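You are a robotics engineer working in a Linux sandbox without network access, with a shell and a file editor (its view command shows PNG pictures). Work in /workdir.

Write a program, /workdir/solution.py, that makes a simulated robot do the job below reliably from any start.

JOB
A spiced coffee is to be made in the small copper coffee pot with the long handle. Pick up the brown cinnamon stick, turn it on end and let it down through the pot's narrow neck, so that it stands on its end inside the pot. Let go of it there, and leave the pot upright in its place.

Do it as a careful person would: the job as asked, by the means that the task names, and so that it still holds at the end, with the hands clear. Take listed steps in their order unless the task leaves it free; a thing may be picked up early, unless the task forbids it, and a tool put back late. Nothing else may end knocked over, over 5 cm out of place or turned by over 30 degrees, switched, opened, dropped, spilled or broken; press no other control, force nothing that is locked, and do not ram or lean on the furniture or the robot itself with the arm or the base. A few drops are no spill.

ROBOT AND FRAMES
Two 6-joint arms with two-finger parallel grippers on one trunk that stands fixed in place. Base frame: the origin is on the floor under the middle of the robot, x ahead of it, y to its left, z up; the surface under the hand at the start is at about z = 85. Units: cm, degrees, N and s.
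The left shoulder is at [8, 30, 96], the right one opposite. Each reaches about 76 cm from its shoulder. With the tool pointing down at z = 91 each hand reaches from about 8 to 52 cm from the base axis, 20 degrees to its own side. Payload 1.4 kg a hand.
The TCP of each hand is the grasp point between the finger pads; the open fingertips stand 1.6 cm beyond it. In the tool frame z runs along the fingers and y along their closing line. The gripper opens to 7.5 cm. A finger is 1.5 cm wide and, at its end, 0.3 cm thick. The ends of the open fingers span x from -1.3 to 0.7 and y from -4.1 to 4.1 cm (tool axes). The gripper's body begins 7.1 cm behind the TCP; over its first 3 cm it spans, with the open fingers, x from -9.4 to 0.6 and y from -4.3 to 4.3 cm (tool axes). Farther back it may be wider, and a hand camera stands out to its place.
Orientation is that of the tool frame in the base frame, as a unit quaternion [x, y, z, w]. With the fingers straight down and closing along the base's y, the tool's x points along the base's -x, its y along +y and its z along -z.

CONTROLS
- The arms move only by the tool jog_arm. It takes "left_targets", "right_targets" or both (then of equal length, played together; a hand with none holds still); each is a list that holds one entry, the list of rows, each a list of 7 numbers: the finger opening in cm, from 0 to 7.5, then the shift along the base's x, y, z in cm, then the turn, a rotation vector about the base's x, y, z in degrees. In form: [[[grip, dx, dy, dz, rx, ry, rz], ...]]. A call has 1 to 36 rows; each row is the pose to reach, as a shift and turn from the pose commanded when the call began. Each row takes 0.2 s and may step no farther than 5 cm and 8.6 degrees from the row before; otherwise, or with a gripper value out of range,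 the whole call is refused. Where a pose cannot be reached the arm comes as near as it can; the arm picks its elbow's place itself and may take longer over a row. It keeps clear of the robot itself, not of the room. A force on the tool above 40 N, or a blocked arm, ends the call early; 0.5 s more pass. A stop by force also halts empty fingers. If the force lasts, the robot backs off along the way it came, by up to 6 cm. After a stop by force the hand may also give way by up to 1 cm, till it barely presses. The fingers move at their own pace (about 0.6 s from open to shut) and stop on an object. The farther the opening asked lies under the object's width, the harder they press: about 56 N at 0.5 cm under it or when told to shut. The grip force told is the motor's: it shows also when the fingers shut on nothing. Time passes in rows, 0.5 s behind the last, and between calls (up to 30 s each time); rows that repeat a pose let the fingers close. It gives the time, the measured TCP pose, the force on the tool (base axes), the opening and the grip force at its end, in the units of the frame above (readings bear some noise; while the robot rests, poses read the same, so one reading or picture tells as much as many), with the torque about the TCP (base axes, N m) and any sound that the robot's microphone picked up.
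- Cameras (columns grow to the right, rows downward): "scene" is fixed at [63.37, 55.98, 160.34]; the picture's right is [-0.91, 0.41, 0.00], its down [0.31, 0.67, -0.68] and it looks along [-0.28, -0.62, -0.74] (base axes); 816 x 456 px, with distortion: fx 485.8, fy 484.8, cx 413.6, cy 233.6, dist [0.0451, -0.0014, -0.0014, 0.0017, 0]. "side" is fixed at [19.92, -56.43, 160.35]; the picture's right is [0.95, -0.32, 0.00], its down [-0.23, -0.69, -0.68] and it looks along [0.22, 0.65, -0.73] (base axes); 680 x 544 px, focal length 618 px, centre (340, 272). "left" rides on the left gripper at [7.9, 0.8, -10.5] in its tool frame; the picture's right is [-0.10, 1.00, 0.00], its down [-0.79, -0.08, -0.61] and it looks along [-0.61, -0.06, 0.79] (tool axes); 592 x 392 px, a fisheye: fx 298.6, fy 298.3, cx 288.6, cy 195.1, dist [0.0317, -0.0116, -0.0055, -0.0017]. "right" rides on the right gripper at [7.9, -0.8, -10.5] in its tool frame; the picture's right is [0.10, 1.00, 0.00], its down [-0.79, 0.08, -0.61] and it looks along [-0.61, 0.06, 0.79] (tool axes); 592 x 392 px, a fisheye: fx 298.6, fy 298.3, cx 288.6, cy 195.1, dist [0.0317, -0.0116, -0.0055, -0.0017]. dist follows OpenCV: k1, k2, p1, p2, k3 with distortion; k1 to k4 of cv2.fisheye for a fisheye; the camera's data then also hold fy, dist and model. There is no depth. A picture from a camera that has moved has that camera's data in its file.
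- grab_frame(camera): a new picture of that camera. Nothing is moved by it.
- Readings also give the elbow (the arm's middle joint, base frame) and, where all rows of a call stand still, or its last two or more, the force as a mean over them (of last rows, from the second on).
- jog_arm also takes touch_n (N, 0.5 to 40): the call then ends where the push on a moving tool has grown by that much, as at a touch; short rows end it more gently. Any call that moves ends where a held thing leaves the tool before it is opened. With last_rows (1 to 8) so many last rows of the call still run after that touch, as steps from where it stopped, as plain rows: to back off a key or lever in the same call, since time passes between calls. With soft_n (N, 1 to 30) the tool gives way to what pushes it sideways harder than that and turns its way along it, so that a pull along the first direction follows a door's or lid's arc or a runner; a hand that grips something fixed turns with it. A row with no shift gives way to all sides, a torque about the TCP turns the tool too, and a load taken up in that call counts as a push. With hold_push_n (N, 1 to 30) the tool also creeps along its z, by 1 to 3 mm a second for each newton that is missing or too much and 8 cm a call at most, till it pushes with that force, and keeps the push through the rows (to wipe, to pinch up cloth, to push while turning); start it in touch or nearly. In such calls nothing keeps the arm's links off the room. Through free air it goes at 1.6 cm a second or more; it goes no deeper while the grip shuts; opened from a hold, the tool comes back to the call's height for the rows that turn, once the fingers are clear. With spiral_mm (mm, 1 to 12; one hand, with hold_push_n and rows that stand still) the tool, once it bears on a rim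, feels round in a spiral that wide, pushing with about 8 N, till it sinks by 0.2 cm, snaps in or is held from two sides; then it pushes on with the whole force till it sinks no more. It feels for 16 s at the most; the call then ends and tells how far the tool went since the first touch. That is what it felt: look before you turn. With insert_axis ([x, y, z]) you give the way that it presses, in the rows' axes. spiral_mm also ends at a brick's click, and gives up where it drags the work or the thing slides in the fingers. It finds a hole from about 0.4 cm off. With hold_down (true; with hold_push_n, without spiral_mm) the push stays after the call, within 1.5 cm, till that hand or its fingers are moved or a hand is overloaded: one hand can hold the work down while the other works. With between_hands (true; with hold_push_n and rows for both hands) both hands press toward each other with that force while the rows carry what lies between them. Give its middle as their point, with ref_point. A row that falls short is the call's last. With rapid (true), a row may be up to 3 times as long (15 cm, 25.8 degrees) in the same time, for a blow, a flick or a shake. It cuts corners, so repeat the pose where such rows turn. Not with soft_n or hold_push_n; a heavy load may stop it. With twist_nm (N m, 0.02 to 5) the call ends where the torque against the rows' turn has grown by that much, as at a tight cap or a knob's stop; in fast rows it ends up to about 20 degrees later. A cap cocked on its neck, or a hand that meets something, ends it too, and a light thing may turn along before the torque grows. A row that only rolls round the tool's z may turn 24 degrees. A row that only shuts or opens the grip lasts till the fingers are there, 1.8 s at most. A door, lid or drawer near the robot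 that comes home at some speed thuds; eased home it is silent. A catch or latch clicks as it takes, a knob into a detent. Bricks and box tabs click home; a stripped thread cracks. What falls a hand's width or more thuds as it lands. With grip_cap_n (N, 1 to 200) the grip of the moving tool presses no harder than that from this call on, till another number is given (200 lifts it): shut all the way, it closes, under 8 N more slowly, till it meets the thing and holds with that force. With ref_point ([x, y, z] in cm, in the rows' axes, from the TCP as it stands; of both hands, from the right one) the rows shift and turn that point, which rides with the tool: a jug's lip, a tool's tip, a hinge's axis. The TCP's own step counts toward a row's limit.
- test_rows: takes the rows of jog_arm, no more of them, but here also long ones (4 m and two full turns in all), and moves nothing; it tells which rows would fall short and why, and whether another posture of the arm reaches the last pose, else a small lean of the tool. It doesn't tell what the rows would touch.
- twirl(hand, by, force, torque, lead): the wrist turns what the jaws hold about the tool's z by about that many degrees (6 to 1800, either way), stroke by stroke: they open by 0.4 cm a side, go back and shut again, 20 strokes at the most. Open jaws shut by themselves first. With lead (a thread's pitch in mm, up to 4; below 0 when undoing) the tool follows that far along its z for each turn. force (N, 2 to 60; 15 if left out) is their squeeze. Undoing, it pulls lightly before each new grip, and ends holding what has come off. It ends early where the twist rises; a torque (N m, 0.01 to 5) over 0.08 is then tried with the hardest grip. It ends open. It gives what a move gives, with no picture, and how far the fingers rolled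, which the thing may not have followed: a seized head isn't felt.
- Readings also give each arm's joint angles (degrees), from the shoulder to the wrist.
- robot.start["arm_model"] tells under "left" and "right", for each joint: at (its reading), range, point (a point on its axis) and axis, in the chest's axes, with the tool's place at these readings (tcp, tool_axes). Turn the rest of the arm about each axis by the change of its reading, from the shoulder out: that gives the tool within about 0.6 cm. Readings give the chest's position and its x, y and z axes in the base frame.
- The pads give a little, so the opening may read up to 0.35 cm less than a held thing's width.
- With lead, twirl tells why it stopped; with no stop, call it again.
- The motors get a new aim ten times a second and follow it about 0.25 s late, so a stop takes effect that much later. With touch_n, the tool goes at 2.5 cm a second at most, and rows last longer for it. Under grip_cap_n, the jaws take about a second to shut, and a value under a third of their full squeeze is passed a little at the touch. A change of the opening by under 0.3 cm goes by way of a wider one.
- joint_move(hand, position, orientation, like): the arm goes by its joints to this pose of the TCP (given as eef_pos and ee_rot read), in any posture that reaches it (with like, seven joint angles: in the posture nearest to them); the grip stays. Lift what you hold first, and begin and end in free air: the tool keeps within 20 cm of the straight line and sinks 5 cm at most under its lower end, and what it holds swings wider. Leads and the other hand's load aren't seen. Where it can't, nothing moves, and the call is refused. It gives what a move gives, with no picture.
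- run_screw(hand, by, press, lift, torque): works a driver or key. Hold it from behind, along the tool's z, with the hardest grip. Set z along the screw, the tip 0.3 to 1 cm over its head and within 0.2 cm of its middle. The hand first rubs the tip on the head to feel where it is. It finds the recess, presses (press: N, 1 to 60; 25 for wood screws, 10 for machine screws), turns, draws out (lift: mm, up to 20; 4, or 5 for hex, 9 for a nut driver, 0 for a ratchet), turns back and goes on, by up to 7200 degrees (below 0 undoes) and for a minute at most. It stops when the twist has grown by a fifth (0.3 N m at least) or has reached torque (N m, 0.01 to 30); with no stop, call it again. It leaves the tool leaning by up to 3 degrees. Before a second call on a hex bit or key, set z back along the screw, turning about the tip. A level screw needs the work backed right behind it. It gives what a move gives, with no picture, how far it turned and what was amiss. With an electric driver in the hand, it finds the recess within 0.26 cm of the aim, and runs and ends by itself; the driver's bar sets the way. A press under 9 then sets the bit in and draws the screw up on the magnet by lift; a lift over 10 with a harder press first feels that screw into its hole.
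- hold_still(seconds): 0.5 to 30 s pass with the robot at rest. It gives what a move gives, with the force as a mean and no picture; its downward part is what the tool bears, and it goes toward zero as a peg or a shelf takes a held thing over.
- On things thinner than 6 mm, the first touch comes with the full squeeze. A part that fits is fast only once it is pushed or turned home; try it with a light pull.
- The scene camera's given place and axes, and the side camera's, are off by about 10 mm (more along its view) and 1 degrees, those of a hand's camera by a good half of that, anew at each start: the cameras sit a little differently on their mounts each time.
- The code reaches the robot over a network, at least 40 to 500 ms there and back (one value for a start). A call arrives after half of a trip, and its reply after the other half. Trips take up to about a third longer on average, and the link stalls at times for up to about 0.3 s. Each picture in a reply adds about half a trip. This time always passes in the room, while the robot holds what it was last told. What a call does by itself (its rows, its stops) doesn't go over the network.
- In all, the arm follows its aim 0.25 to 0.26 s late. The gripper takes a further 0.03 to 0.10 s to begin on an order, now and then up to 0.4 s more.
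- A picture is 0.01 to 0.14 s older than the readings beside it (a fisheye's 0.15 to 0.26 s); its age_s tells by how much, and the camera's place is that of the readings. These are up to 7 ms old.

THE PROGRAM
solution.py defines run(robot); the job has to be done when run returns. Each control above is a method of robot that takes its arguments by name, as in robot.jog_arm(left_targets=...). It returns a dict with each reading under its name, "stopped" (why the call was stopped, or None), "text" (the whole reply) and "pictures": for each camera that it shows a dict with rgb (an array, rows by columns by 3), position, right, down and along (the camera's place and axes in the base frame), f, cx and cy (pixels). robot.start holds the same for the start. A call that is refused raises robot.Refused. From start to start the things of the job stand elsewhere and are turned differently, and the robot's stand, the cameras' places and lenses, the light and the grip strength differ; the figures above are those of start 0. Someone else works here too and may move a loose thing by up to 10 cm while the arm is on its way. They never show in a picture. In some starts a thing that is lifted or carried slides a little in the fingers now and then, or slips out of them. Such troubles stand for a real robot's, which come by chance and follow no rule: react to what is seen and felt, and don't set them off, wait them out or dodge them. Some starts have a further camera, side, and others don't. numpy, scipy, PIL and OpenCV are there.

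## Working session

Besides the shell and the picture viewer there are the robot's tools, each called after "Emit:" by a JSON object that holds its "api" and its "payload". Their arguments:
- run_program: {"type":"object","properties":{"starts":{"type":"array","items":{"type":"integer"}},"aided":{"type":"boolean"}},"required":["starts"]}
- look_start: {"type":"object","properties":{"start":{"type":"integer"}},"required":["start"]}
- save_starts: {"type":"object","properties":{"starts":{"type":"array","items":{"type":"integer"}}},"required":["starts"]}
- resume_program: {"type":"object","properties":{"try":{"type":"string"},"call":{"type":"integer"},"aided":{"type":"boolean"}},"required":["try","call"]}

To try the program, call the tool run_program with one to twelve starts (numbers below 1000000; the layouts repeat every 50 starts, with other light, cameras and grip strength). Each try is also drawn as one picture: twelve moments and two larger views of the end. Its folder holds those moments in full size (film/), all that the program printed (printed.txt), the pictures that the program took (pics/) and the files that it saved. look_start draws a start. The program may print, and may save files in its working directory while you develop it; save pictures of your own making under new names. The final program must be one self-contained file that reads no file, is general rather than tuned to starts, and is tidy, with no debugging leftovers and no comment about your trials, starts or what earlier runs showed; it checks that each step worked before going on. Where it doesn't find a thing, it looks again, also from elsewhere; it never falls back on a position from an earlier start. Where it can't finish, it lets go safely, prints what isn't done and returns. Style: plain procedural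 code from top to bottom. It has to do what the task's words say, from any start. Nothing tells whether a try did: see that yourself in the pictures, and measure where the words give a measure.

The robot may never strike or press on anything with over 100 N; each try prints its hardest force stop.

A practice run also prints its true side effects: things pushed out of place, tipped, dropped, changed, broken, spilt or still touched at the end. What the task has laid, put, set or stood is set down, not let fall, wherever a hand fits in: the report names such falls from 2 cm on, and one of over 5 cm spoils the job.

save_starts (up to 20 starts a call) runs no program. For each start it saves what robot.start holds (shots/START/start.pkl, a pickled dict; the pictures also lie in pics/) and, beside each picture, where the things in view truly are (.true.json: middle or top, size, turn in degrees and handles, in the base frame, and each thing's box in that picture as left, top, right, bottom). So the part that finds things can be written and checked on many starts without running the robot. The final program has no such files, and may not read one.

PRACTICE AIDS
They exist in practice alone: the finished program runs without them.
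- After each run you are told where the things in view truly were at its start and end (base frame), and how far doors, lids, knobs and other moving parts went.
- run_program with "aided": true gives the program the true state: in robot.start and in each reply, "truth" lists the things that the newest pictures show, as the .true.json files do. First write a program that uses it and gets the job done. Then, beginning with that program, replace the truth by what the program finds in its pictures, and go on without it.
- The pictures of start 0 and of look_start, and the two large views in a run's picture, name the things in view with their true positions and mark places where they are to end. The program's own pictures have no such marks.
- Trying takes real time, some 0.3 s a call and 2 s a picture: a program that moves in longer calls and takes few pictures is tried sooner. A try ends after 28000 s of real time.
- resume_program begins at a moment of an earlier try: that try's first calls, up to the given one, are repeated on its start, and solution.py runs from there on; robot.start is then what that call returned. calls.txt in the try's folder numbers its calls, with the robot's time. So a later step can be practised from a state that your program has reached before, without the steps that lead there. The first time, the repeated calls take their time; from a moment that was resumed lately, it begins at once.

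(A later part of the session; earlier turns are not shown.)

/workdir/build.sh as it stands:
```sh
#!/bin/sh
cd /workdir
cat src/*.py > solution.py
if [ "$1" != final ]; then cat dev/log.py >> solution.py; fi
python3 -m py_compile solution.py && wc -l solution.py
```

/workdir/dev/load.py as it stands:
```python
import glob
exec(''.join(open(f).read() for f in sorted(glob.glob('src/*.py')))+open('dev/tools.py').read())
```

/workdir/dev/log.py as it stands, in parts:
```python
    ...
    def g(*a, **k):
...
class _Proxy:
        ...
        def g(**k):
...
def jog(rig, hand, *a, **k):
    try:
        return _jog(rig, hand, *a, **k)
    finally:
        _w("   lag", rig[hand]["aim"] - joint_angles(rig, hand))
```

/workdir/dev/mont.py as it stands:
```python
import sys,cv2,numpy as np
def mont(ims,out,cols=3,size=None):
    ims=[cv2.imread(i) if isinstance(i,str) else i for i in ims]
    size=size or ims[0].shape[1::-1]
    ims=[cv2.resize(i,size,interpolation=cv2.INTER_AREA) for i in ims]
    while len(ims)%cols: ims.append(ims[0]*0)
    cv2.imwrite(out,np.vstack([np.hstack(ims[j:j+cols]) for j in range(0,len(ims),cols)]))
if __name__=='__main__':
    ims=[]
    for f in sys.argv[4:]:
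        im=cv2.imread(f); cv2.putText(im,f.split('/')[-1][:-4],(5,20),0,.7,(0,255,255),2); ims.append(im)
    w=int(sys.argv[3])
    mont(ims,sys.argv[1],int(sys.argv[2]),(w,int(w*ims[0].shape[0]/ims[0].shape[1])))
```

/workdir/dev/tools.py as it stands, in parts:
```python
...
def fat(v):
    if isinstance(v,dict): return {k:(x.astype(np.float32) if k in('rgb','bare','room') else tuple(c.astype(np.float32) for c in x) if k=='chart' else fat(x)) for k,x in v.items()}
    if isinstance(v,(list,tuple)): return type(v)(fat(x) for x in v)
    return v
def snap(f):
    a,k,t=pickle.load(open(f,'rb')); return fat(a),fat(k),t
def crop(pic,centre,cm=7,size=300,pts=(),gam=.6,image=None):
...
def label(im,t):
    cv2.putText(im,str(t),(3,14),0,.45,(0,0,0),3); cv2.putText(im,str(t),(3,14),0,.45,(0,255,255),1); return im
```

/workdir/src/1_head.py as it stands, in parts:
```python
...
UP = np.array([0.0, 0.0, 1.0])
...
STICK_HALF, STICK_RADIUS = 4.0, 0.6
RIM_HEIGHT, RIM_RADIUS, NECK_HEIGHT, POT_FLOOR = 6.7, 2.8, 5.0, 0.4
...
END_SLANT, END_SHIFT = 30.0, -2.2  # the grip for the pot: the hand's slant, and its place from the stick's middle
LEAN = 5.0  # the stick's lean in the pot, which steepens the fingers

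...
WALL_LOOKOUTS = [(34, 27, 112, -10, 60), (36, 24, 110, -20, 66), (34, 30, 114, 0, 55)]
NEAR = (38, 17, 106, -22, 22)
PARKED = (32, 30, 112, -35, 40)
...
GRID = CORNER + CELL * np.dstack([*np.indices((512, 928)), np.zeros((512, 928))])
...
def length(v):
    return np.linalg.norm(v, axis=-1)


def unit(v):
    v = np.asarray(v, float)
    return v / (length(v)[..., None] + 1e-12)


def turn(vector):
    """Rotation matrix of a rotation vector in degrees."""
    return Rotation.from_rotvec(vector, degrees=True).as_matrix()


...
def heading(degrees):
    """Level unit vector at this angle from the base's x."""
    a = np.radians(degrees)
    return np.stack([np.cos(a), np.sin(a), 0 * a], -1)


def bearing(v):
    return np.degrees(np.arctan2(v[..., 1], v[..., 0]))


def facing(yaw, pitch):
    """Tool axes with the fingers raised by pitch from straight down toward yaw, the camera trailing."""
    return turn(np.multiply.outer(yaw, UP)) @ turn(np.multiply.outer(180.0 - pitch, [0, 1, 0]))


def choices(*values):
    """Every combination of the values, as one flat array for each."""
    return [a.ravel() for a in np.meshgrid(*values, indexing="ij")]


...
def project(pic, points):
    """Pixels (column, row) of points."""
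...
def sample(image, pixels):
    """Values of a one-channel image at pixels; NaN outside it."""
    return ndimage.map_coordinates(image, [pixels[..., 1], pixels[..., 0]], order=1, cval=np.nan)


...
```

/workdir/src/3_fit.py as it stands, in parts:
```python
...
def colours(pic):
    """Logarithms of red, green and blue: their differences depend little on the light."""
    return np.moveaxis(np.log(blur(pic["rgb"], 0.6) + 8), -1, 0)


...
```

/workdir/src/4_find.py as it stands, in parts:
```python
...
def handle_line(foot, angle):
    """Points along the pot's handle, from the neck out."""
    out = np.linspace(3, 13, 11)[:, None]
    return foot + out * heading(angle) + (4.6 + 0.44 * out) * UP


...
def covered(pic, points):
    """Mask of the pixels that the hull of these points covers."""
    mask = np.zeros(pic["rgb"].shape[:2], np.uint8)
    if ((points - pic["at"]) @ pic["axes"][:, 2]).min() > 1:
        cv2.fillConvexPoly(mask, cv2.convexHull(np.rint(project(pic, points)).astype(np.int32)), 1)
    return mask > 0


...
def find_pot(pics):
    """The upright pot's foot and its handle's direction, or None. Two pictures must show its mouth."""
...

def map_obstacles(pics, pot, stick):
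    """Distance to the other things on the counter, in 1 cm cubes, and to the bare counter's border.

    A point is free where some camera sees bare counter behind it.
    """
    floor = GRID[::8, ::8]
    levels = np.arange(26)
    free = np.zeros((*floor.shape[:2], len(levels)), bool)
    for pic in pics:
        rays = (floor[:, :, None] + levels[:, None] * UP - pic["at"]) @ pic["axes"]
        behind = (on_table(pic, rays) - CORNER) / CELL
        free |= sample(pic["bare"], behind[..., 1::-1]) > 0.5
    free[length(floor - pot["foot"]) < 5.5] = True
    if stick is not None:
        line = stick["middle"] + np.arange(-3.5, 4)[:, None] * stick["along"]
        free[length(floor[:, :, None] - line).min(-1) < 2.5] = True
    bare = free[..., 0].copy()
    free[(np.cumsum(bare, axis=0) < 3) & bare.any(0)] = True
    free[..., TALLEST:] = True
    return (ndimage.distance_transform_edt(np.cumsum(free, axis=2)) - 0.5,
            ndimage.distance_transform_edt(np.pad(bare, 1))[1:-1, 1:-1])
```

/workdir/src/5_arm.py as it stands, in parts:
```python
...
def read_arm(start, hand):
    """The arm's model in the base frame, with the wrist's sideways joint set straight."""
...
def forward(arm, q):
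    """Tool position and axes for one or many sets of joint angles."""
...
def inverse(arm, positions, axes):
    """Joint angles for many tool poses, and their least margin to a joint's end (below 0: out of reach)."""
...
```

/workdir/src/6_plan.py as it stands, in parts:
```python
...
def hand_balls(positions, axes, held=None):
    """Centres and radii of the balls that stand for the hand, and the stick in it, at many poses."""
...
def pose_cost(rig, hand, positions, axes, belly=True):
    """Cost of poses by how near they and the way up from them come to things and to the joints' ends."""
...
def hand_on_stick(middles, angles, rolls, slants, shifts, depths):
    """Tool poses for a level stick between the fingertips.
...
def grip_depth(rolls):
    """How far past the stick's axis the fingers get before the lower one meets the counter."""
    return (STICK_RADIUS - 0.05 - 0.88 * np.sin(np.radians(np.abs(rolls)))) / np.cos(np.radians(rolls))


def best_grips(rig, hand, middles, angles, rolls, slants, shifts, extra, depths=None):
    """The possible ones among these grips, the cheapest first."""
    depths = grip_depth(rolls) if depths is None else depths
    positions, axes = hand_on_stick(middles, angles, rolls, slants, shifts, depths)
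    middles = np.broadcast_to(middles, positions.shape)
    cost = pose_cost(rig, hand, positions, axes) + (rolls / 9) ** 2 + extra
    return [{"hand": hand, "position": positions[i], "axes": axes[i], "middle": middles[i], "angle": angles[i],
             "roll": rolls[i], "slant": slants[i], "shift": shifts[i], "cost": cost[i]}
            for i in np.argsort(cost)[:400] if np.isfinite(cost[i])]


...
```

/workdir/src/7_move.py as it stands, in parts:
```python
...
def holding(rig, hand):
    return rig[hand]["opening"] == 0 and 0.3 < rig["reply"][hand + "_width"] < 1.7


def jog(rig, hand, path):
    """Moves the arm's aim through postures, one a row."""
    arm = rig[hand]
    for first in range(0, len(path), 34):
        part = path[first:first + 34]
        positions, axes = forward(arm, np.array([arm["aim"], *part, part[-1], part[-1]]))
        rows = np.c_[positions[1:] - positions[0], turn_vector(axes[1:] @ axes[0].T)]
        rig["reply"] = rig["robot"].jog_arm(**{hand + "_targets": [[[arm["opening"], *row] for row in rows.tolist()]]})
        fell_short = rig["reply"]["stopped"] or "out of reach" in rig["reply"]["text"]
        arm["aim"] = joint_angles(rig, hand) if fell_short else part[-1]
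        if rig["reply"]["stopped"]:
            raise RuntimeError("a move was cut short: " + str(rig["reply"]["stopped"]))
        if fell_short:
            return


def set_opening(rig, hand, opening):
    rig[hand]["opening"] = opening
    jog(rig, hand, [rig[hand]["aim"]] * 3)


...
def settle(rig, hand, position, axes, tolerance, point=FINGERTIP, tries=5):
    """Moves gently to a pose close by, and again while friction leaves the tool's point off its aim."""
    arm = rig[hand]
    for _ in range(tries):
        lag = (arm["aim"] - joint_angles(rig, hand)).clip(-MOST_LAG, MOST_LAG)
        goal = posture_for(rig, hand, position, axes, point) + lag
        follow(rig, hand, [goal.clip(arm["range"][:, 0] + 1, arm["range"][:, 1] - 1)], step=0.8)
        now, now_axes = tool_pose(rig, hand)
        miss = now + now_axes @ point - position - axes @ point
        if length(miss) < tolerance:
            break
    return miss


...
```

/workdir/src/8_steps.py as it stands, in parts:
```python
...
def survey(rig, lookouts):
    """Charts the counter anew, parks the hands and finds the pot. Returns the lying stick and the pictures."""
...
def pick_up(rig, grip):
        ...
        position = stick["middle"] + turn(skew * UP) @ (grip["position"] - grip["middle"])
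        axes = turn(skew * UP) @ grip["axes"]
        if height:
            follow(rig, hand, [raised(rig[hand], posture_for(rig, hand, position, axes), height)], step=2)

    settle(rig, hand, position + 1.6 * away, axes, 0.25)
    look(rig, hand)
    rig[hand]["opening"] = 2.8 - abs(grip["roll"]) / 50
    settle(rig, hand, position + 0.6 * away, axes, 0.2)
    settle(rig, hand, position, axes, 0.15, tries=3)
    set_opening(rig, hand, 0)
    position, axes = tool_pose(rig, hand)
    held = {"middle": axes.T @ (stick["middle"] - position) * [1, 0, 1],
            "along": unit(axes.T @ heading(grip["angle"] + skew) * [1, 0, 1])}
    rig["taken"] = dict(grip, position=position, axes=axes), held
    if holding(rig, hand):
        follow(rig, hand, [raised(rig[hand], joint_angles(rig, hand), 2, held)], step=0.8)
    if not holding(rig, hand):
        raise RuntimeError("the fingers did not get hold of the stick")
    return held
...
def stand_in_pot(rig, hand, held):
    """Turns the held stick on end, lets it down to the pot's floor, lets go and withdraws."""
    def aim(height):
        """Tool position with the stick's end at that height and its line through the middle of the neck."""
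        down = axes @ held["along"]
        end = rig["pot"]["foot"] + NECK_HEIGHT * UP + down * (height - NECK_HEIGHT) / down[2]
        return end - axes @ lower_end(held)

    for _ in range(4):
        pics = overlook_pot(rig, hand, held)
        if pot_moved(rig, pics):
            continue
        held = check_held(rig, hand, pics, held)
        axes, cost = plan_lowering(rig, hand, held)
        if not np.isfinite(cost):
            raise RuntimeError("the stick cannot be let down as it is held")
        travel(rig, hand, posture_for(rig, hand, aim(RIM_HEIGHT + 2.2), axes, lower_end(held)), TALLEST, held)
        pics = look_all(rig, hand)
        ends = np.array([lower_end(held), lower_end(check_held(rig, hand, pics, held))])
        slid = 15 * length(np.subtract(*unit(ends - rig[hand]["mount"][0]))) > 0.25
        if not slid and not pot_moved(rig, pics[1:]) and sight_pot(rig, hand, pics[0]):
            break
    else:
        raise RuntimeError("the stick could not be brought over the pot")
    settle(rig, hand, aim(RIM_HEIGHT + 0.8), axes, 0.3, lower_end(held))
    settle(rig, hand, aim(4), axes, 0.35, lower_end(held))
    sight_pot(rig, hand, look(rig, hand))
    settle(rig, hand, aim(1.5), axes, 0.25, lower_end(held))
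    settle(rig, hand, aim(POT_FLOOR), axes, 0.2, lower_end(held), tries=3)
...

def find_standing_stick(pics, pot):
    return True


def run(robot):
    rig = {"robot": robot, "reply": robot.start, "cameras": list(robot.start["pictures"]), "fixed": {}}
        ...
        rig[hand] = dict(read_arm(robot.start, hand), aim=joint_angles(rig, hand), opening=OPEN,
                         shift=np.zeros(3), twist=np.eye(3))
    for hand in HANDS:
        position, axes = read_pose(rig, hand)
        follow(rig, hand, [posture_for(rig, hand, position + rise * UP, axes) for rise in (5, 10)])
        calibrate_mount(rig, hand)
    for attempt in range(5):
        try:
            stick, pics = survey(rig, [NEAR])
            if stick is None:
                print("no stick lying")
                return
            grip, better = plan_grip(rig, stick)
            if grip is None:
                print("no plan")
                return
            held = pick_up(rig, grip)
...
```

```bash
cd /workdir && cat > dev/ed.py <<'EOF'
def sub(f,a,b):
    f='/workdir/src/'+f+'.py'; s=open(f).read(); assert s.count(a)==1,(f,a,s.count(a)); open(f,'w').write(s.replace(a,b))
def between(f,a,b,new):
    f='/workdir/src/'+f+'.py'; s=open(f).read(); i=s.index(a); j=s.index(b,i) if b else len(s); open(f,'w').write(s[:i]+new+s[j:])
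EOF
python3 - <<'EOF'
exec(open('dev/ed.py').read())
between('6_plan','def best_grips(',None,'''def rate_grips(rig, hand, middles, angles, rolls, slant, shift, deepest=np.inf):
    """Many grips, as a dict of arrays with their poses and costs."""
    slants, shifts = slant + 0 * rolls, shift + 0 * rolls
    positions, axes = hand_on_stick(middles, angles, rolls, slants, shifts, np.minimum(grip_depth(rolls), deepest))
    return {"position": positions, "axes": axes, "middle": middles + 0 * positions, "angle": angles, "roll": rolls,
            "slant": slants, "shift": shifts, "cost": pose_cost(rig, hand, positions, axes) + (rolls / 8) ** 2}


def cheapest(hand, grips, extra):
    best = np.argmin(grips["cost"] + extra)
    return dict({key: values[best] for key, values in grips.items()}, hand=hand, cost=np.min(grips["cost"] + extra))


def handle_behind(rig, hand, positions, axes, held):
    """Cost of poses from which the hand's camera has the pot's handle right behind the stick's end."""
    eye = rig[hand]["mount"][0]
    handle = (handle_line(rig["pot"]["foot"], rig["pot"]["handle"]) - positions[:, None]) @ axes
    return 12 * (0.16 - length(unit(handle - eye) - unit(lower_end(held) - eye)).min(1)).clip(0)


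def lower_end(held):
    return held["middle"] + STICK_HALF * held["along"]


def plan_lowering(rig, hand, held):
    """The best tool axes for letting the held stick down into the pot, and their cost."""
    foot = rig["pot"]["foot"]
    aside, lean = choices(np.arange(-70, 71, 5.0), LEAN + np.arange(-24, 17, 4))
    slant = np.degrees(np.arctan2(held["along"][2], held["along"][0]))
    axes = facing(bearing(foot - rig[hand]["point"][0]) + aside, 90 - slant - lean)
    inside, above = (foot + height * UP - axes @ lower_end(held) for height in (POT_FLOOR, HOVER))
    cost = (pose_cost(rig, hand, inside, axes, belly=False) + pose_cost(rig, hand, above, axes, belly=False)) / 2
    cost += handle_behind(rig, hand, above, axes, held)
    cost += (aside / 40) ** 2 + ((lean - LEAN) / 5) ** 2 + ((34 - slant - lean).clip(0) / 3) ** 2
    cost[slant + lean < 20] = np.inf
    return axes[np.argmin(cost)], cost.min()


def rate_spots(rig, stick, lowering):
    """Places and directions in which the stick could be laid, with the cost of going on from there."""
    floor, border = GRID[::16, ::16], rig["border"][::2, ::2]
    from_pot = length(floor - rig["pot"]["foot"])
    roomy = (border > 3.5) & (from_pot > 10) & (np.abs(floor[..., 1]) < 42)
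    i, angles = choices(np.arange(roomy.sum()), np.arange(0, 360, 7.5))
    spots = floor[roomy][i] + STICK_RADIUS * UP
    ways = [(roll, END_SLANT, END_SHIFT, 0) for roll in (0, -8, 8, -16, 16)] + [(0, -45, 0, 25)]
    cost = np.min([rate_grips(rig, hand, spots, angles, roll + 0 * angles, slant, shift)["cost"] + lowering[hand] + detour
                   for hand in HANDS for roll, slant, shift, detour in ways], axis=0)
    cost += (0.04 * length(spots - stick["middle"]) + 0.15 * (9 - border[roomy][i]).clip(0) ** 2
             + 0.2 * (16 - from_pot[roomy][i]).clip(0))
    return spots[cost < np.inf], angles[cost < np.inf], cost[cost < np.inf]


def plan_grip(rig, stick):
    """The next grip, and the grip's pose at a better spot if the stick must be laid there first."""
    along = turn([0, -END_SLANT, 0])[:, 0]
    held = {"middle": np.array([-0.2, 0, 1.1]) - END_SHIFT * along, "along": along}
    lowering = {hand: plan_lowering(rig, hand, held)[1] for hand in HANDS}
    both_ways = bearing(stick["along"]) + np.array([0.0, 180.0])
    plans, firsts = [], []
    for hand in HANDS:
        grips = rate_grips(rig, hand, stick["middle"], *choices(both_ways, np.arange(-20, 21, 2.0)), END_SLANT, END_SHIFT)
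        grip = cheapest(hand, grips, lowering[hand])
        plans.append((grip["cost"] - 4, grip, None))
        angles, rolls, shifts = choices(both_ways, np.arange(-40, 41, 2.0), [0.0, -1, 1, -2, 2])
        for slant in np.arange(-45, 31, 7.5):
            grips = rate_grips(rig, hand, stick["middle"], angles, rolls, slant, shifts)
            firsts.append(cheapest(hand, grips, (slant / 35) ** 2 + 0.3 * shifts ** 2))

    spots, spot_angles, onward = rate_spots(rig, stick, lowering)
    i, flip, rolls = choices(np.arange(len(spots)), [0, 180], [0.0, -10, 10])
    for first in sorted(firsts, key=lambda grip: grip["cost"]):
        if first["cost"] + onward.min(initial=np.inf) < min(plan[0] for plan in plans):
            lays = rate_grips(rig, first["hand"], spots[i], spot_angles[i] + flip, rolls,
                              first["slant"], first["shift"], grip_depth(first["roll"]))
            swing = np.abs((lays["angle"] - first["angle"] + 180) % 360 - 180)
            lay = cheapest(first["hand"], lays, onward[i] + swing / 150)
            plans.append((first["cost"] + lay["cost"], first, lay))
    cost, grip, lay = min(plans, key=lambda plan: plan[0])
    if cost == np.inf:
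        raise RuntimeError("neither hand can take the stick where it lies")
    return grip, lay


''')
sub('1_head','LEAN = 5.0',"HOVER = RIM_HEIGHT + 2.2  # height of the stick's end before it is let down\nLEAN = 6.0")
sub('1_head','NEAR = (38, 17, 106, -22, 22)','LOOKOUTS = [(38, 17, 106, -22, 22), (55, 16, 105, -16, 38)]')
sub('8_steps','survey(rig, [NEAR])','survey(rig, LOOKOUTS)')
sub('8_steps','aim(RIM_HEIGHT + 2.2)','aim(HOVER)')
sub('8_steps','    for _ in range(4):\n        pics = overlook','    for again in range(4):\n        pics = overlook')
sub('8_steps','if not slid and not','if (again or not slid) and not')
sub('8_steps','''    set_opening(rig, hand, 0)
''','''    set_opening(rig, hand, 0, grip_cap_n=10)
    if holding(rig, hand):
        set_opening(rig, hand, 0, grip_cap_n=200)
''')
sub('8_steps','''    settle(rig, hand, position + 0.6 * away, axes, 0.2)
    settle(rig, hand, position, axes, 0.15, tries=3)
''','''    settle(rig, hand, position + 0.7 * away, axes, 0.3)
    settle(rig, hand, position - 0.1 * UP, axes, 0.15)
''')
sub('8_steps','''    settle(rig, hand, position, axes, 0.15, tries=3)
    set_opening(rig, hand, 1.7)''','''    settle(rig, hand, position, axes, 0.15)
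    set_opening(rig, hand, 1.7)''')
sub('7_move','def jog(rig, hand, path):','def jog(rig, hand, path, **options):')
sub('7_move','''        rig["reply"] = rig["robot"].jog_arm(**{hand + "_targets": [[[arm["opening"], *row] for row in rows.tolist()]]})
''','''        options[hand + "_targets"] = [[[arm["opening"], *row] for row in rows.tolist()]]
        rig["reply"] = rig["robot"].jog_arm(**options)
''')
sub('7_move','def set_opening(rig, hand, opening):','def set_opening(rig, hand, opening, **options):')
sub('7_move','[rig[hand]["aim"]] * 3)','[rig[hand]["aim"]] * 3, **options)')
sub('7_move','''        if length(miss) < tolerance:''','''        if length(miss[:2]) < tolerance + 0.2 and -tolerance - 0.4 < miss[2] < tolerance:''')
EOF
./build.sh; cat > dev/t4.py <<'EOF'
exec(open('dev/load.py').read())
keep=pickle.load(open('dev/keep.pkl','rb'))
fmt=lambda g: None if g is None else (g['hand'],g['middle'][:2].round().tolist(),*[round(float(g[k]),1) for k in ('angle','roll','slant','shift','cost')])
for n in keep:
    pics,ch,pot,st,room,border=keep[n]
    s=pickle.load(open(f'shots/{n%50}/start.pkl','rb'))
    rig=dict(pot=pot,room=room,border=border)
    for h in HANDS: rig[h]=dict(read_arm(s,h),shift=np.zeros(3),twist=np.eye(3),mount=(np.array([7.9,.8*HANDS[h],-10.5]),))
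    t1=time.process_time();g,l=plan_grip(rig,st); print(n,round(time.process_time()-t1,1),fmt(g),fmt(l))
for L in LOOKOUTS: print(inverse(rig['left'],np.array([L[:3]],float),facing(np.array([L[3]]),np.array([L[4]]))))
EOF
python3 dev/t4.py
```

```text
1134 solution.py
51 0.8 ('left', [69.0, 4.0], 189.6, 14.0, -45.0, 2.0, 7.2) ('left', [52.0, 0.0], 510.0, 0.0, -45.0, 2.0, 3.5)
54 0.9 ('right', [65.0, 5.0], 220.4, 10.0, -45.0, 2.0, 7.5) ('right', [52.0, 0.0], 510.0, 0.0, -45.0, 2.0, 6.7)
58 2.1 ('left', [48.0, 22.0], 170.0, 0.0, 0.0, 0.0, 0.0) ('left', [48.0, 22.0], 232.5, 0.0, 0.0, 0.0, 3.0)
61 0.8 ('right', [61.0, -5.0], 312.2, 18.0, 30.0, -2.2, 9.0) None
68 0.9 ('right', [53.0, -7.0], 89.6, -4.0, 30.0, -2.2, 5.4) None
71 0.3 ('left', [63.0, 12.0], 160.1, -2.0, -45.0, 1.0, 2.6) ('left', [62.0, 26.0], 472.5, 0.0, -45.0, 1.0, 19.8)
73 0.8 ('left', [63.0, 24.0], 72.8, -16.0, 30.0, -2.2, 7.5) None
76 0.7 ('right', [48.0, 2.0], 103.0, 0.0, 30.0, -2.2, 3.6) None
(array([[22.12,  7.91, 77.84, 72.26, 90.05,  0.12]]), array([15.74]))
(array([[15.94, 31.4 , 53.55, 57.05, 89.97, -0.04]]), array([15.4]))
```

```bash
cd /workdir && cat > dev/sum.py <<'EOF'
import sys,re,glob,numpy as np
for d in sorted(glob.glob(f'runs/{sys.argv[1]}*'),key=lambda d:(d[:8],int(d.split('start')[1]))):
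    L=open(d+'/dbg.txt').read().splitlines(); out=[]; S=P=None; P0=None; inpot=False
    for l in L:
        m=re.search(r'TRUE (\w+).*?(\{.*\})',l)
        if m:
            v=eval(m[2])
            if m[1]=='cinnamon': Sp,S=S,v
            else:
                if P and (np.hypot(*np.subtract(v['centre'],P['centre'])[:2])>.35 or v['tilt']!=P['tilt']): out.append(f"[{l.split()[1]}] POT {np.subtract(v['centre'],P['centre']).round(1)} tilt {v['tilt']}")
                P=v
        if '< plan_grip' in l:
            g=re.findall(r'hand=(\w)',l); f=lambda k:[round(float(x)) for x in re.findall(k+r'=(\S+?)[ }]',l)]
            out.append(f"{g[0].upper()}{'relay' if len(g)>1 else 'END'} r{f('roll')} s{f('slant')[0]} c{f('cost')}")
        if re.search(r'! (pick_up|stand_in|lay_down|survey|plan_grip|calib)',l) : out.append(f"[{l.split()[1]}] "+l.split('!')[1].replace('RuntimeError','')[:90])
        if '> stand_in_pot' in l: inpot=True
        if '> survey' in l: inpot=False
        if '> overlook' in l: out.append('o')
        if 'place_on_chart False' in l: out.append(f'[{l.split()[1]}]nochart')
        if '< sight_pot False' in l: out.append(f'[{l.split()[1]}]nosight')
        if inpot and re.search(r'jog \w+ \d+ \[ *1\.9',l) and S:
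            inpot=False; f=np.array(P['centre'][:2])-5.1*np.array([np.cos(np.radians(P['yaw'])),np.sin(np.radians(P['yaw']))])
            out.append(f"REL z{Sp['centre'][2]} off{np.hypot(*(Sp['centre'][:2]-f)):.1f} lean{abs(90-Sp['tilt'])}")
        if 'Traceback' in l: out.append('CRASH')
    print(d[5:],L[-1].split()[0]+'s',' | '.join(out).replace('o | o','oo'),f"=> z{S['centre'][2]} lean{abs(90-S['tilt'])}" if S else '')
EOF
python3 dev/sum.py 008 | cut -c1-400
```

```text
008_start1 361.7s Lrelay r[12, 0] s-45 c[5, 4] | REND r[0] s30 c[3] | [73]  pick_up ('the fingers did not get hold of the stick') | Lrelay r[0, 0] s-30 c[1, 3] | REND r[0] s30 c[3] | [143]  pick_up ('the fingers did not get hold of the stick') | REND r[10] s30 c[6] | o | REL z89.5 off0.2 lean1 | o => z89.2 lean13
008_start2 549.5s Lrelay r[0, 0] s0 c[0, 2] | LEND r[0] s30 c[2] | oo | oo | [121]  stand_in_pot ('the stick could not be brought over the pot') | LEND r[0] s30 c[2] | oo | oo | [201]  stand_in_pot ('the stick could not be brought over the pot') | LEND r[0] s30 c[2] | oo | oo | [287]  stand_in_pot ('the stick could not be brought over the pot') | LEND r[0] s30 c[2] | oo | REL z89.6 off0.2 lean4 | 
008_start3 411.5s Lrelay r[0, 0] s-15 c[0, 2] | REND r[0] s30 c[2] | oo | oo | [120]  stand_in_pot ('the stick could not be brought over the pot') | REND r[0] s30 c[2] | oo | oo | [203]  stand_in_pot ('the stick could not be brought over the pot') | REND r[0] s30 c[2] | o | REL z89.4 off0.2 lean4 | o => z89.2 lean21
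008_start4 197.2s Rrelay r[12, 0] s-45 c[7, 7] | REND r[0] s30 c[6] | o | REL z89.6 off0.1 lean4 | o => z89.2 lean19
008_start5 656.6s Lrelay r[4, 0] s-45 c[3, 3] | REND r[0] s30 c[2] | oo | oo | [114]  stand_in_pot ('the stick could not be brought over the pot') | REND r[0] s30 c[2] | oo | oo | [197]  stand_in_pot ('the stick could not be brought over the pot') | REND r[0] s30 c[2] | oo | oo | [277]  stand_in_pot ('the stick could not be brought over the pot') | REND r[0] s30 c[2] | oo | oo | [360]  stand_in_po
008_start6 199.9s Lrelay r[-4, 0] s-22 c[1, 6] | REND r[0] s30 c[5] | o | [99]nosight | REL z89.4 off0.2 lean6 | o => z89.1 lean9
```

Emit:
{"api": "run_program", "payload": {"starts": [10,11,12,21,23,25], "aided": true}}

```text
start 10: the program ran to its end; ended at 211 s after 117 calls; force stops 0; side effects: none; picture: runs/010_start10/film.png
truly, at the start (base frame, cm): cinnamon stick middle [66.1, 13.4, 85.6], turned -88.0 degrees; copper coffee pot middle [55.4, -23.1, 90.4], turned -3.0 degrees; brass mortar middle [72.0, 30.0, 89.6], turned -180.0 degrees; coffee cup middle [69.2, -17.0, 87.5], turned -180.0 degrees; wick snuffer middle [71.5, -45.1, 86.2], turned 10.0 degrees; spirit burner middle [73.2, -37.0, 89.7], turned -90.0 degrees; brass pestle middle [74.7, 11.0, 86.7], turned -90.0 degrees; nut cracker middle [73.0, 55.0, 88.4], turned -90.0 degrees; cutlery chest second drawer middle [62.4, 13.3, 56.2], slid to 0.0 (shut 0.0, open 35.9)
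truly, at the end (base frame, cm): cinnamon stick middle [51.4, -22.8, 89.2], turned -10.0 degrees; copper coffee pot middle [55.4, -23.1, 90.4], turned -4.0 degrees; coffee cup middle [69.2, -17.0, 87.5], turned -180.0 degrees; spirit burner middle [73.2, -37.0, 89.7], turned -90.0 degrees; wick snuffer middle [71.5, -45.1, 86.2], turned 10.0 degrees; brass weight middle [85.0, -3.0, 87.9], turned -90.0 degrees; brass pestle middle [74.7, 11.0, 86.7], turned -90.0 degrees
truly, parts that move: cutlery chest second drawer slides from 0 (shut) to 359 (open) mm: 0 at the start, 0 to 0 on the way, 0 at the end; crockery cupboard left drawer slides from 0 (shut) to 359 (open) mm: 0 at the start, 0 to 0 on the way, 0 at the end; cutlery chest top drawer slides from 0 (shut) to 359 (open) mm: 0 at the start, 0 to 0 on the way, 0 at the end; left balance pan turns from -9 (shut) to 9 (open) degrees: 0 at the start, 0 to 0 on the way, 0 at the end; balance beam turns from -7 (shut) to 7 (open) degrees: 0 at the start, 0 to 0 on the way, 0 at the end

start 11: the program ran to its end; ended at 126 s after 66 calls; force stops 0; side effects: none; picture: runs/010_start11/film.png
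truly, at the start (base frame, cm): cinnamon stick middle [60.7, -5.4, 85.6], turned 132.0 degrees; copper coffee pot middle [49.1, -16.7, 90.4], turned 0.0 degrees; coffee cup middle [64.2, -22.0, 87.5], turned -180.0 degrees; brass mortar middle [67.0, 25.0, 89.6], turned -180.0 degrees; spirit burner middle [68.2, -42.0, 89.7], turned -90.0 degrees; wick snuffer middle [66.5, -50.1, 86.2], turned 10.0 degrees; nut cracker middle [68.0, 50.0, 88.4], turned -90.0 degrees; brass pestle middle [69.7, 6.0, 86.7], turned -90.0 degrees; cracker lever middle [68.0, 59.1, 101.8], turned to -80.0 degrees (shut -80.0, open 0.0); cutlery chest second drawer middle [57.4, 8.3, 56.2], slid to 0.0 (shut 0.0, open 35.9); saucer middle [83.0, 30.0, 85.8], turned -180.0 degrees; brass weight middle [80.0, 14.0, 86.3], turned -90.0 degrees; garlic clove middle [83.0, 29.9, 86.1], turned 180.0 degrees; garlic clove middle [83.0, 31.7, 86.1], turned 180.0 degrees; garlic clove middle [83.0, 28.1, 86.1], turned 180.0 degrees
truly, at the end (base frame, cm): cinnamon stick middle [45.1, -16.3, 89.2], turned 8.0 degrees; copper coffee pot middle [49.1, -16.7, 90.4], turned 0.0 degrees; coffee cup middle [64.2, -22.0, 87.5], turned -180.0 degrees; brass pestle middle [69.7, 6.0, 86.7], turned -90.0 degrees; spirit burner middle [68.2, -42.0, 89.7], turned -90.0 degrees; brass weight middle [80.0, -8.0, 87.9], turned -90.0 degrees; brass weight middle [80.0, -2.5, 87.1], turned -90.0 degrees; brass mortar middle [67.0, 25.0, 89.6], turned -180.0 degrees; wick snuffer middle [66.5, -50.1, 86.2], turned 10.0 degrees; brass weight middle [80.0, 3.0, 87.1], turned -90.0 degrees
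truly, parts that move: cracker lever turns from -80 (shut) to 0 (open) degrees: -80 at the start, -80 to -80 on the way, -80 at the end; cutlery chest second drawer slides from 0 (shut) to 359 (open) mm: 0 at the start, 0 to 0 on the way, 0 at the end; left balance pan turns from -9 (shut) to 9 (open) degrees: 0 at the start, 0 to 0 on the way, 0 at the end; right balance pan turns from -9 (shut) to 9 (open) degrees: 0 at the start, 0 to 0 on the way, 0 at the end; balance beam turns from -7 (shut) to 7 (open) degrees: 0 at the start, 0 to 0 on the way, 0 at the end

start 12: the program ran to its end; ended at 200 s after 113 calls; force stops 0; side effects: none; picture: runs/010_start12/film.png
truly, at the start (base frame, cm): cinnamon stick middle [66.7, 2.1, 85.6], turned -41.0 degrees; copper coffee pot middle [55.3, -23.9, 90.4], turned 38.0 degrees; coffee cup middle [69.2, -22.0, 87.5], turned -180.0 degrees; brass mortar middle [72.0, 25.0, 89.6], turned -180.0 degrees; spirit burner middle [73.2, -42.0, 89.7], turned -90.0 degrees; wick snuffer middle [71.5, -50.1, 86.2], turned 10.0 degrees; nut cracker middle [73.0, 50.0, 88.4], turned -90.0 degrees; brass pestle middle [74.7, 6.0, 86.7], turned -90.0 degrees; vegetable cupboard right drawer middle [63.1, 56.3, 61.6], slid to 0.0 (shut 0.0, open 35.9)
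truly, at the end (base frame, cm): cinnamon stick middle [52.1, -26.2, 89.2], turned -153.0 degrees; copper coffee pot middle [55.3, -23.9, 90.4], turned 38.0 degrees; coffee cup middle [69.2, -22.0, 87.5], turned -180.0 degrees; spirit burner middle [73.2, -42.0, 89.7], turned -90.0 degrees; wick snuffer middle [71.5, -50.1, 86.2], turned 10.0 degrees; brass weight middle [85.0, -8.0, 87.9], turned -90.0 degrees; brass pestle middle [74.7, 6.0, 86.7], turned -90.0 degrees; brass weight middle [85.0, -2.5, 87.1], turned -90.0 degrees
truly, parts that move: vegetable cupboard right drawer slides from 0 (shut) to 359 (open) mm: 0 at the start, 0 to 0 on the way, 0 at the end; cracker lever turns from -80 (shut) to 0 (open) degrees: -80 at the start, -80 to -80 on the way, -80 at the end; crockery cupboard left drawer slides from 0 (shut) to 359 (open) mm: 0 at the start, 0 to 0 on the way, 0 at the end; cutlery chest top drawer slides from 0 (shut) to 359 (open) mm: 0 at the start, 0 to 0 on the way, 0 at the end; left balance pan turns from -9 (shut) to 9 (open) degrees: 0 at the start, 0 to 0 on the way, 0 at the end; balance beam turns from -7 (shut) to 7 (open) degrees: 0 at the start, 0 to 0 on the way, 0 at the end; cutlery chest second drawer slides from 0 (shut) to 359 (open) mm: 0 at the start, 0 to 0 on the way, 0 at the end

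start 21: the program ran to its end; ended at 243 s after 106 calls; force stops 0; side effects: none; picture: runs/010_start21/film.png
truly, at the start (base frame, cm): cinnamon stick middle [62.8, 12.2, 85.6], turned 162.0 degrees; copper coffee pot middle [62.1, -2.9, 90.4], turned 110.0 degrees
truly, at the end (base frame, cm): cinnamon stick middle [63.3, -6.9, 89.2], turned 115.0 degrees; copper coffee pot middle [61.9, -3.0, 90.4], turned 112.0 degrees; coffee cup middle [89.2, -7.0, 87.5], turned -180.0 degrees
truly, parts that move: cutlery chest top drawer slides from 0 (shut) to 359 (open) mm: 0 at the start, 0 to 0 on the way, 0 at the end; cutlery chest second drawer slides from 0 (shut) to 359 (open) mm: 0 at the start, 0 to 0 on the way, 0 at the end; crockery cupboard left drawer slides from 0 (shut) to 359 (open) mm: 0 at the start, 0 to 0 on the way, 0 at the end

start 23: the program ran to its end; ended at 125 s after 64 calls; force stops 0; side effects: none; picture: runs/010_start23/film.png
truly, at the start (base frame, cm): cinnamon stick middle [63.1, 25.4, 85.6], turned 74.0 degrees; copper coffee pot middle [52.3, -3.6, 90.4], turned 162.0 degrees; wick snuffer middle [71.5, -40.1, 86.2], turned 10.0 degrees; brass mortar middle [72.0, 35.0, 89.6], turned -180.0 degrees; spirit burner middle [73.2, -32.0, 89.7], turned -90.0 degrees; coffee cup middle [69.2, -12.0, 87.5], turned -180.0 degrees; brass pestle middle [74.7, 16.0, 86.7], turned -90.0 degrees; cutlery chest second drawer middle [62.4, 18.3, 56.2], slid to 0.0 (shut 0.0, open 35.9)
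truly, at the end (base frame, cm): cinnamon stick middle [56.9, -6.1, 89.1], turned 99.0 degrees; copper coffee pot middle [52.3, -3.6, 90.4], turned 162.0 degrees; coffee cup middle [69.2, -12.0, 87.5], turned -180.0 degrees; brass pestle middle [74.7, 16.0, 86.7], turned -90.0 degrees; brass weight middle [85.0, 2.0, 87.9], turned -90.0 degrees; brass weight middle [85.0, 7.5, 87.1], turned -90.0 degrees; spirit burner middle [73.2, -32.0, 89.7], turned -90.0 degrees; brass weight middle [85.0, 13.0, 87.1], turned -90.0 degrees; crockery cupboard left drawer middle [63.1, -29.7, 72.1], slid to 0.0 (shut 0.0, open 35.9); brass weight middle [85.0, 18.5, 86.7], turned -90.0 degrees; wick snuffer middle [71.5, -40.1, 86.2], turned 10.0 degrees; brass mortar middle [72.0, 35.0, 89.6], turned -180.0 degrees; brass weight middle [85.0, 24.0, 86.3], turned -90.0 degrees
truly, parts that move: cutlery chest second drawer slides from 0 (shut) to 359 (open) mm: 0 at the start, 0 to 0 on the way, 0 at the end; crockery cupboard left drawer slides from 0 (shut) to 359 (open) mm: 0 at the start, 0 to 0 on the way, 0 at the end; crockery cupboard right drawer slides from 0 (shut) to 359 (open) mm: 0 at the start, 0 to 0 on the way, 0 at the end; cutlery chest top drawer slides from 0 (shut) to 359 (open) mm: 0 at the start, 0 to 0 on the way, 0 at the end; left balance pan turns from -9 (shut) to 9 (open) degrees: 0 at the start, 0 to 0 on the way, 0 at the end; right balance pan turns from -9 (shut) to 9 (open) degrees: 0 at the start, 0 to 0 on the way, 0 at the end

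start 25: the program ran to its end; ended at 201 s after 108 calls; force stops 0; side effects: none; picture: runs/010_start25/film.png
truly, at the start (base frame, cm): cinnamon stick middle [61.9, 6.5, 85.6], turned 126.0 degrees; copper coffee pot middle [58.9, -15.3, 90.4], turned -108.0 degrees; crockery cupboard left drawer middle [78.1, -39.7, 72.1], slid to 0.0 (shut 0.0, open 35.9)
truly, at the end (base frame, cm): cinnamon stick middle [60.6, -9.4, 89.1], turned 58.0 degrees; copper coffee pot middle [58.8, -15.2, 90.4], turned -109.0 degrees; coffee cup middle [84.2, -22.0, 87.5], turned -180.0 degrees; cutlery chest top drawer middle [77.5, 8.3, 72.0], slid to 0.0 (shut 0.0, open 35.9); brass pestle middle [89.7, 6.0, 86.7], turned -90.0 degrees
truly, parts that move: crockery cupboard left drawer slides from 0 (shut) to 359 (open) mm: 0 at the start, 0 to 0 on the way, 0 at the end; cutlery chest top drawer slides from 0 (shut) to 359 (open) mm: 0 at the start, 0 to 0 on the way, 0 at the end; cutlery chest second drawer slides from 0 (shut) to 359 (open) mm: 0 at the start, 0 to 0 on the way, 0 at the end
```

```bash
cd /workdir && python3 dev/sum.py 010
```

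```text
010_start10 209.4s Lrelay r[-24, 0] s-22 c[10, 4] | REND r[0] s30 c[4] | oo | REL z89.4 off0.0 lean2 | o => z89.2 lean18
010_start11 124.1s REND r[16] s30 c[9] | o | REL z89.5 off0.3 lean2 | o => z89.2 lean5
010_start12 198.8s Lrelay r[-6, 0] s-45 c[3, 5] | REND r[8] s30 c[5] | oo | REL z89.5 off0.5 lean2 | o => z89.2 lean13
010_start21 239.7s Lrelay r[6, 0] s-38 c[2, 9] | LEND r[0] s30 c[8] | o | REL z89.6 off0.2 lean2 | o => z89.2 lean19
010_start23 122.3s LEND r[-18] s30 c[8] | o | REL z89.9 off0.2 lean6 | o => z89.1 lean21
010_start25 200.0s Lrelay r[0, 0] s-45 c[2, 7] | REND r[10] s30 c[5] | o | REL z89.4 off0.2 lean9 | o => z89.1 lean22
```

```bash
cd /workdir && python3 - <<'EOF'
exec(open('dev/ed.py').read())
sub('8_steps','''def find_standing_stick(pics, pot):
    return True


''','')
sub('4_find','def map_obstacles(','''def standing_stick_contrast(pic, foot):
    """How clearly a dull bar, as wide as the stick, rises through the bright copper of the pot's mouth."""
    r, g, b = colours(pic)
    mouth = covered(pic, foot + RIM_HEIGHT * UP + (RIM_RADIUS - 0.4) * heading(np.arange(0, 360, 15)))
    copper = np.where(mouth & (r - g > 0.15), r - b, np.nan)
    lower, upper = choices(np.arange(0, 360, 45), np.arange(0, 360, 6))
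    ends = foot + POT_FLOOR * UP + np.concatenate([radius * heading(lower) for radius in (0.4, 1.2, 2.2)])
    along = unit(foot + NECK_HEIGHT * UP + 1.55 * heading(np.tile(upper, 3)) - ends)
    axis = ends[:, None] + np.arange(1.5, 7.1, 0.25)[:, None] * along[:, None]
    across = unit(np.cross(along, ends - pic["at"]))[:, None]
    core, *sides = (sample(copper, project(pic, axis + offset * across)) for offset in (0, 1, -1))
    return np.nan_to_num(np.fmin(*sides) - core).clip(-0.5, 0.5).sum(1).max() / 10


def find_standing_stick(pics, pot):
    return [standing_stick_contrast(pic, pot["foot"]) for pic in pics]


def map_obstacles(''')
EOF
python3 - <<'EOF'
exec(open('dev/load.py').read())
for f in sorted(glob.glob('runs/0*/snap*standing*')):
    (pics,pot),_,t=snap(f); p=find_pot(pics); print(f[5:16],np.array(find_standing_stick(pics,pot)),None if p is None else p['foot']-pot['foot'])
N=[]
for f in sorted(glob.glob('runs/010*/snap*check_held*'))+sorted(glob.glob('runs/008*/snap*check_held*'))[::5]:
    (rig,hand,pics,held),_,t=snap(f); N.append(find_standing_stick(pics,rig['pot']))
print(np.sort(N,axis=0)[-5:])
EOF
```

```text
008_start1/ [0.64 0.65 0.22 0.65] [-0.05 -0.16  0.  ]
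008_start2/ [0.71 1.15 0.64 0.97] [-0.02  0.08  0.  ]
008_start3/ [1.08 1.03 0.26 1.15] [-0.18 -0.05  0.  ]
008_start4/ [0.72 0.85 0.33 0.69] [-0.03 -0.14  0.  ]
008_start6/ [0.9  0.98 0.23 1.15] [-0.09 -0.02  0.  ]
010_start10 [1.11 0.89 0.22 0.95] [-0.18 -0.21  0.  ]
010_start11 [1.15 0.48 0.25 0.73] [-0.1 -0.3  0. ]
010_start12 [1.13 0.37 0.17 0.5 ] [-0.07 -0.38  0.  ]
010_start21 [0.36 1.09 0.26 0.9 ] [-0.17 -0.11  0.  ]
010_start23 [0.6  0.86 0.33 0.88] [-0.04  0.03  0.  ]
010_start25 [0.69 1.15 0.24 1.  ] [-0.15 -0.04  0.  ]
[[0.8  1.1  0.28 0.74]
 [0.81 1.13 0.29 0.83]
 [0.85 1.13 0.3  1.15]
 [0.9  1.14 0.32 1.15]
 [1.   1.15 0.39 1.15]]
```

```bash
cd /workdir && cat > dev/t5.py <<'EOF'
exec(open('dev/load.py').read())
D=[]
for d in sorted(glob.glob('runs/0*')):
    fs=glob.glob(d+'/snap*standing*')
    if not fs: continue
    (pics,pot),_,t=snap(fs[0]); p=find_pot(pics) or pot; D.append((1,d,pics,p))
    (rig,hand,pics,held),_,t=snap(sorted(glob.glob(d+'/snap*check_held*'))[0]); D.append((0,d,pics,rig['pot']))
for e in D:
    for p in e[2]: p['rgb']=p['rgb'].astype(np.uint8)
pickle.dump(D,open('dev/stand.pkl','wb'))
EOF
python3 dev/t5.py; python3 - <<'EOF'
exec(open('dev/load.py').read())
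D=fat(pickle.load(open('dev/stand.pkl','rb')))
rows=[[] for _ in range(6)]
for y,d,pics,pot in D:
    pic=pics[0]; r,g,b=colours(pic); c=pot['foot']+6.7*UP
    rows[3*y].append(label(crop(pic,c,3.5,140,gam=.7),round(standing_stick_contrast(pic,pot['foot']),2)))
    rows[3*y+1].append(crop(pic,c,3.5,140,gam=1,image=(r-b)/2.2))
    rows[3*y+2].append(crop(pic,c,3.5,140,gam=1,image=((g-b)+0.4*(g-3))/1.5))
mont(sum(rows,[]),'pics/a.png',len(rows[0]))
EOF
```

```text
(no output)
```

View /workdir/pics/a.png

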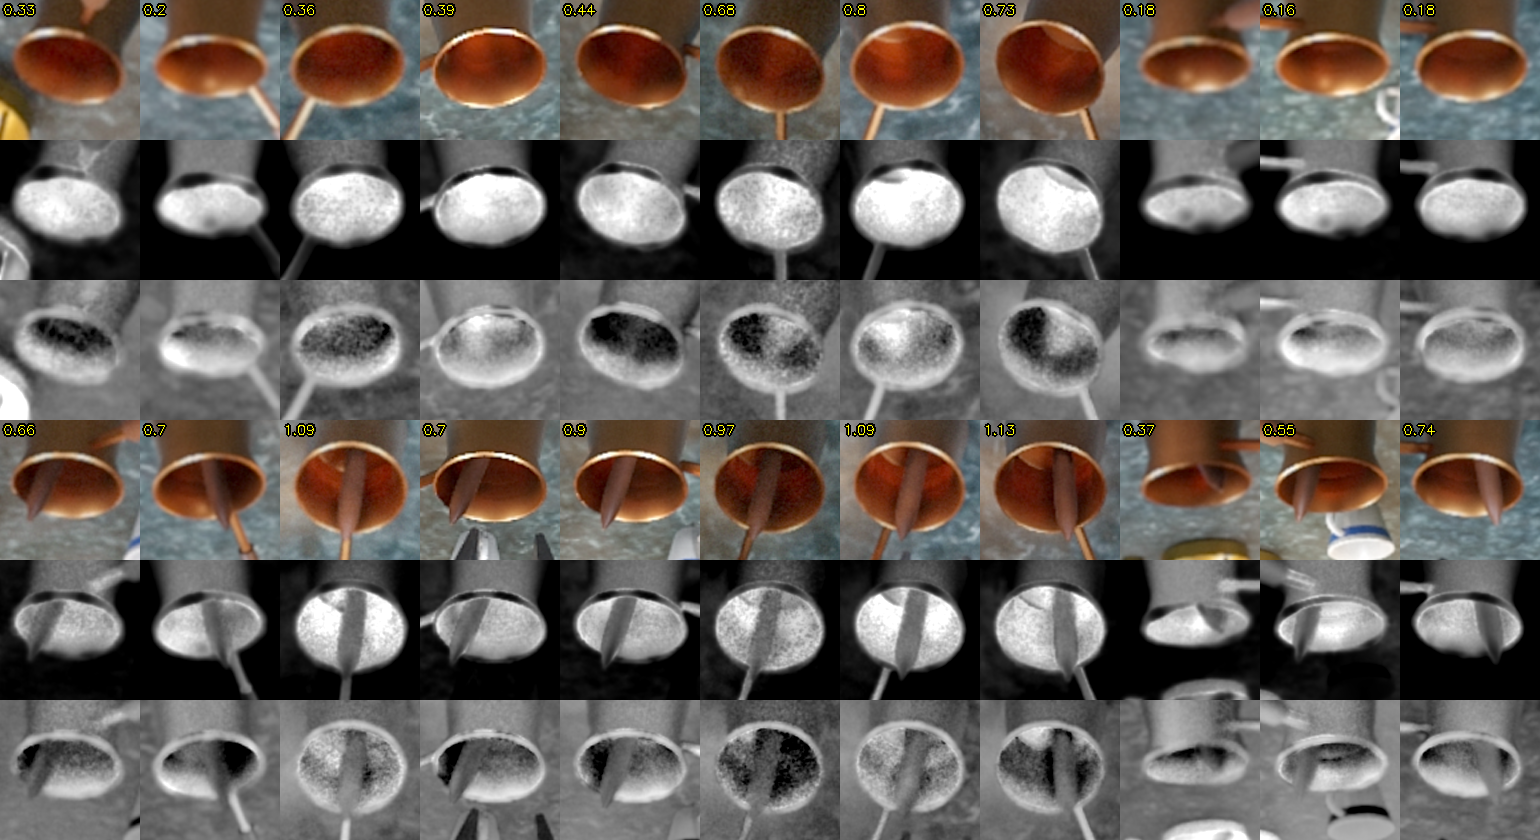

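```bash
cd /workdir && python3 - <<'EOF'
exec(open('dev/ed.py').read())
between('4_find','def standing_stick_contrast(','def map_obstacles(','''def find_standing_stick(pics, pot):
    """Tells whether two pictures show the stick rising through the pot's neck, dull against the copper."""
    foot = pot["foot"]
    radii, lower, upper = choices([0.4, 1.2, 2.2], np.arange(0, 360, 45), np.arange(0, 360, 10))
    ends = np.tile(foot + POT_FLOOR * UP + radii[:, None] * heading(lower), (2, 1))
    along = unit(foot + NECK_HEIGHT * UP + np.r_[1.55 * heading(upper), 0.7 * heading(upper)] - ends)
    sticks = ends[:, None] + np.arange(1, 7.1, 0.5)[:, None] * along[:, None]
    spots = np.transpose(choices(np.arange(-2.1, 2.2, 0.3), np.arange(-2.1, 2.2, 0.3), [0]))
    mouth = foot + RIM_HEIGHT * UP + spots[length(spots) < 2.2]
    contrasts = []
    for pic in pics:
        u = project(pic, mouth)
        r, g, b = (sample(channel, u) for channel in colours(pic))
        seen = r - g > 0.15
        gaps = length(project(pic, sticks)[:, :, None] - u[seen]).min(1) * length(mouth[0] - pic["at"]) / pic["f"]
        on, off, copper = gaps < 0.5, gaps > 0.75, (r - b)[seen]
        contrast = off @ copper / off.sum(1).clip(1) - on @ copper / on.sum(1).clip(1)
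        contrasts.append(contrast * (np.minimum(on.sum(1), off.sum(1)) > 0.1 * len(mouth)))
    c = np.sort(contrasts, axis=0)[-2]
    return c.max(), np.max(contrasts, axis=1), along[c.argmax()]


''')
EOF
python3 - <<'EOF'
exec(open('dev/load.py').read())
D=fat(pickle.load(open('dev/stand.pkl','rb')))
for y,d,pics,pot in sorted(D,key=lambda e:e[0]):
    c,m,a=find_standing_stick(pics,pot); print(y,d[5:],round(c,2),m,round(np.degrees(np.arccos(a[2]))))
EOF
```

```text
0 008_start1 0.24 [0.36 0.16 0.73 0.38] 22
0 008_start2 0.13 [0.26 0.16 0.25 0.24] 13
0 008_start3 0.1 [ 0.11 -0.    0.31  0.13] 13
0 008_start4 0.2 [0.17 0.32 0.34 0.2 ] 22
0 008_start6 0.41 [0.42 0.1  0.76 0.21] 21
0 010_start10 0.29 [0.28 0.72 0.29 0.24] 14
0 010_start11 0.15 [0.11 0.24 0.41 0.18] 10
0 010_start12 0.24 [0.24 0.21 0.33 0.3 ] 11
0 010_start21 0.16 [0.2  0.08 0.35 0.  ] 6
0 010_start23 0.24 [0.37 0.   0.35 0.18] 8
0 010_start25 0.13 [0.18 0.13 0.18 0.12] 19
1 008_start1 0.58 [0.6  0.6  0.58 0.55] 16
1 008_start2 0.72 [0.73 0.7  0.69 0.79] 31
1 008_start3 0.9 [1.06 0.59 0.61 0.9 ] 21
1 008_start4 0.63 [0.65 0.58 0.6  0.67] 16
1 008_start6 0.71 [0.72 0.42 0.72 0.73] 18
1 010_start10 0.66 [0.67 0.54 0.47 0.81] 14
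1 010_start11 0.78 [0.96 0.36 0.52 0.8 ] 15
1 010_start12 0.57 [0.81 0.58 0.38 0.55] 14
1 010_start21 0.64 [0.73 0.66 0.64 0.85] 18
1 010_start23 0.53 [0.85 0.53 0.34 0.45] 22
1 010_start25 0.82 [0.76 0.88 0.44 0.89] 18
```

```bash
cd /workdir && ls runs/009_start1/film; head -5 runs/009_start1/calls.txt | cut -c1-200; python3 dev/mont.py pics/a.png 4 380 $(ls runs/009_start1/film/*.png | head -4); python3 - <<'EOF'
exec(open('dev/load.py').read())
s=pickle.load(open('shots/1/start.pkl','rb')); arm=read_arm(s,'right')
q=np.linspace([-.3,25,74,81.6,90.5,-.3],[47.2,45,45.1,63.2,120.2,-106.3],30)
c,r=hand_balls(*forward(arm,q)); print((c[...,2]-r).min())
EOF
```

```text
00_0s.png
01_10s.png
02_10s.png
03_17s.png
04_23s.png
05_28s.png
06_28s.png
07_33s.png
08_38s.png
09_43s.png
10_43s.png
11_47s.png
1 2.2 s jog_arm
2 10.1 s jog_arm
3 12.3 s hold_still
4 14.5 s hold_still
5 16.7 s hold_still
96.13729552091789
```

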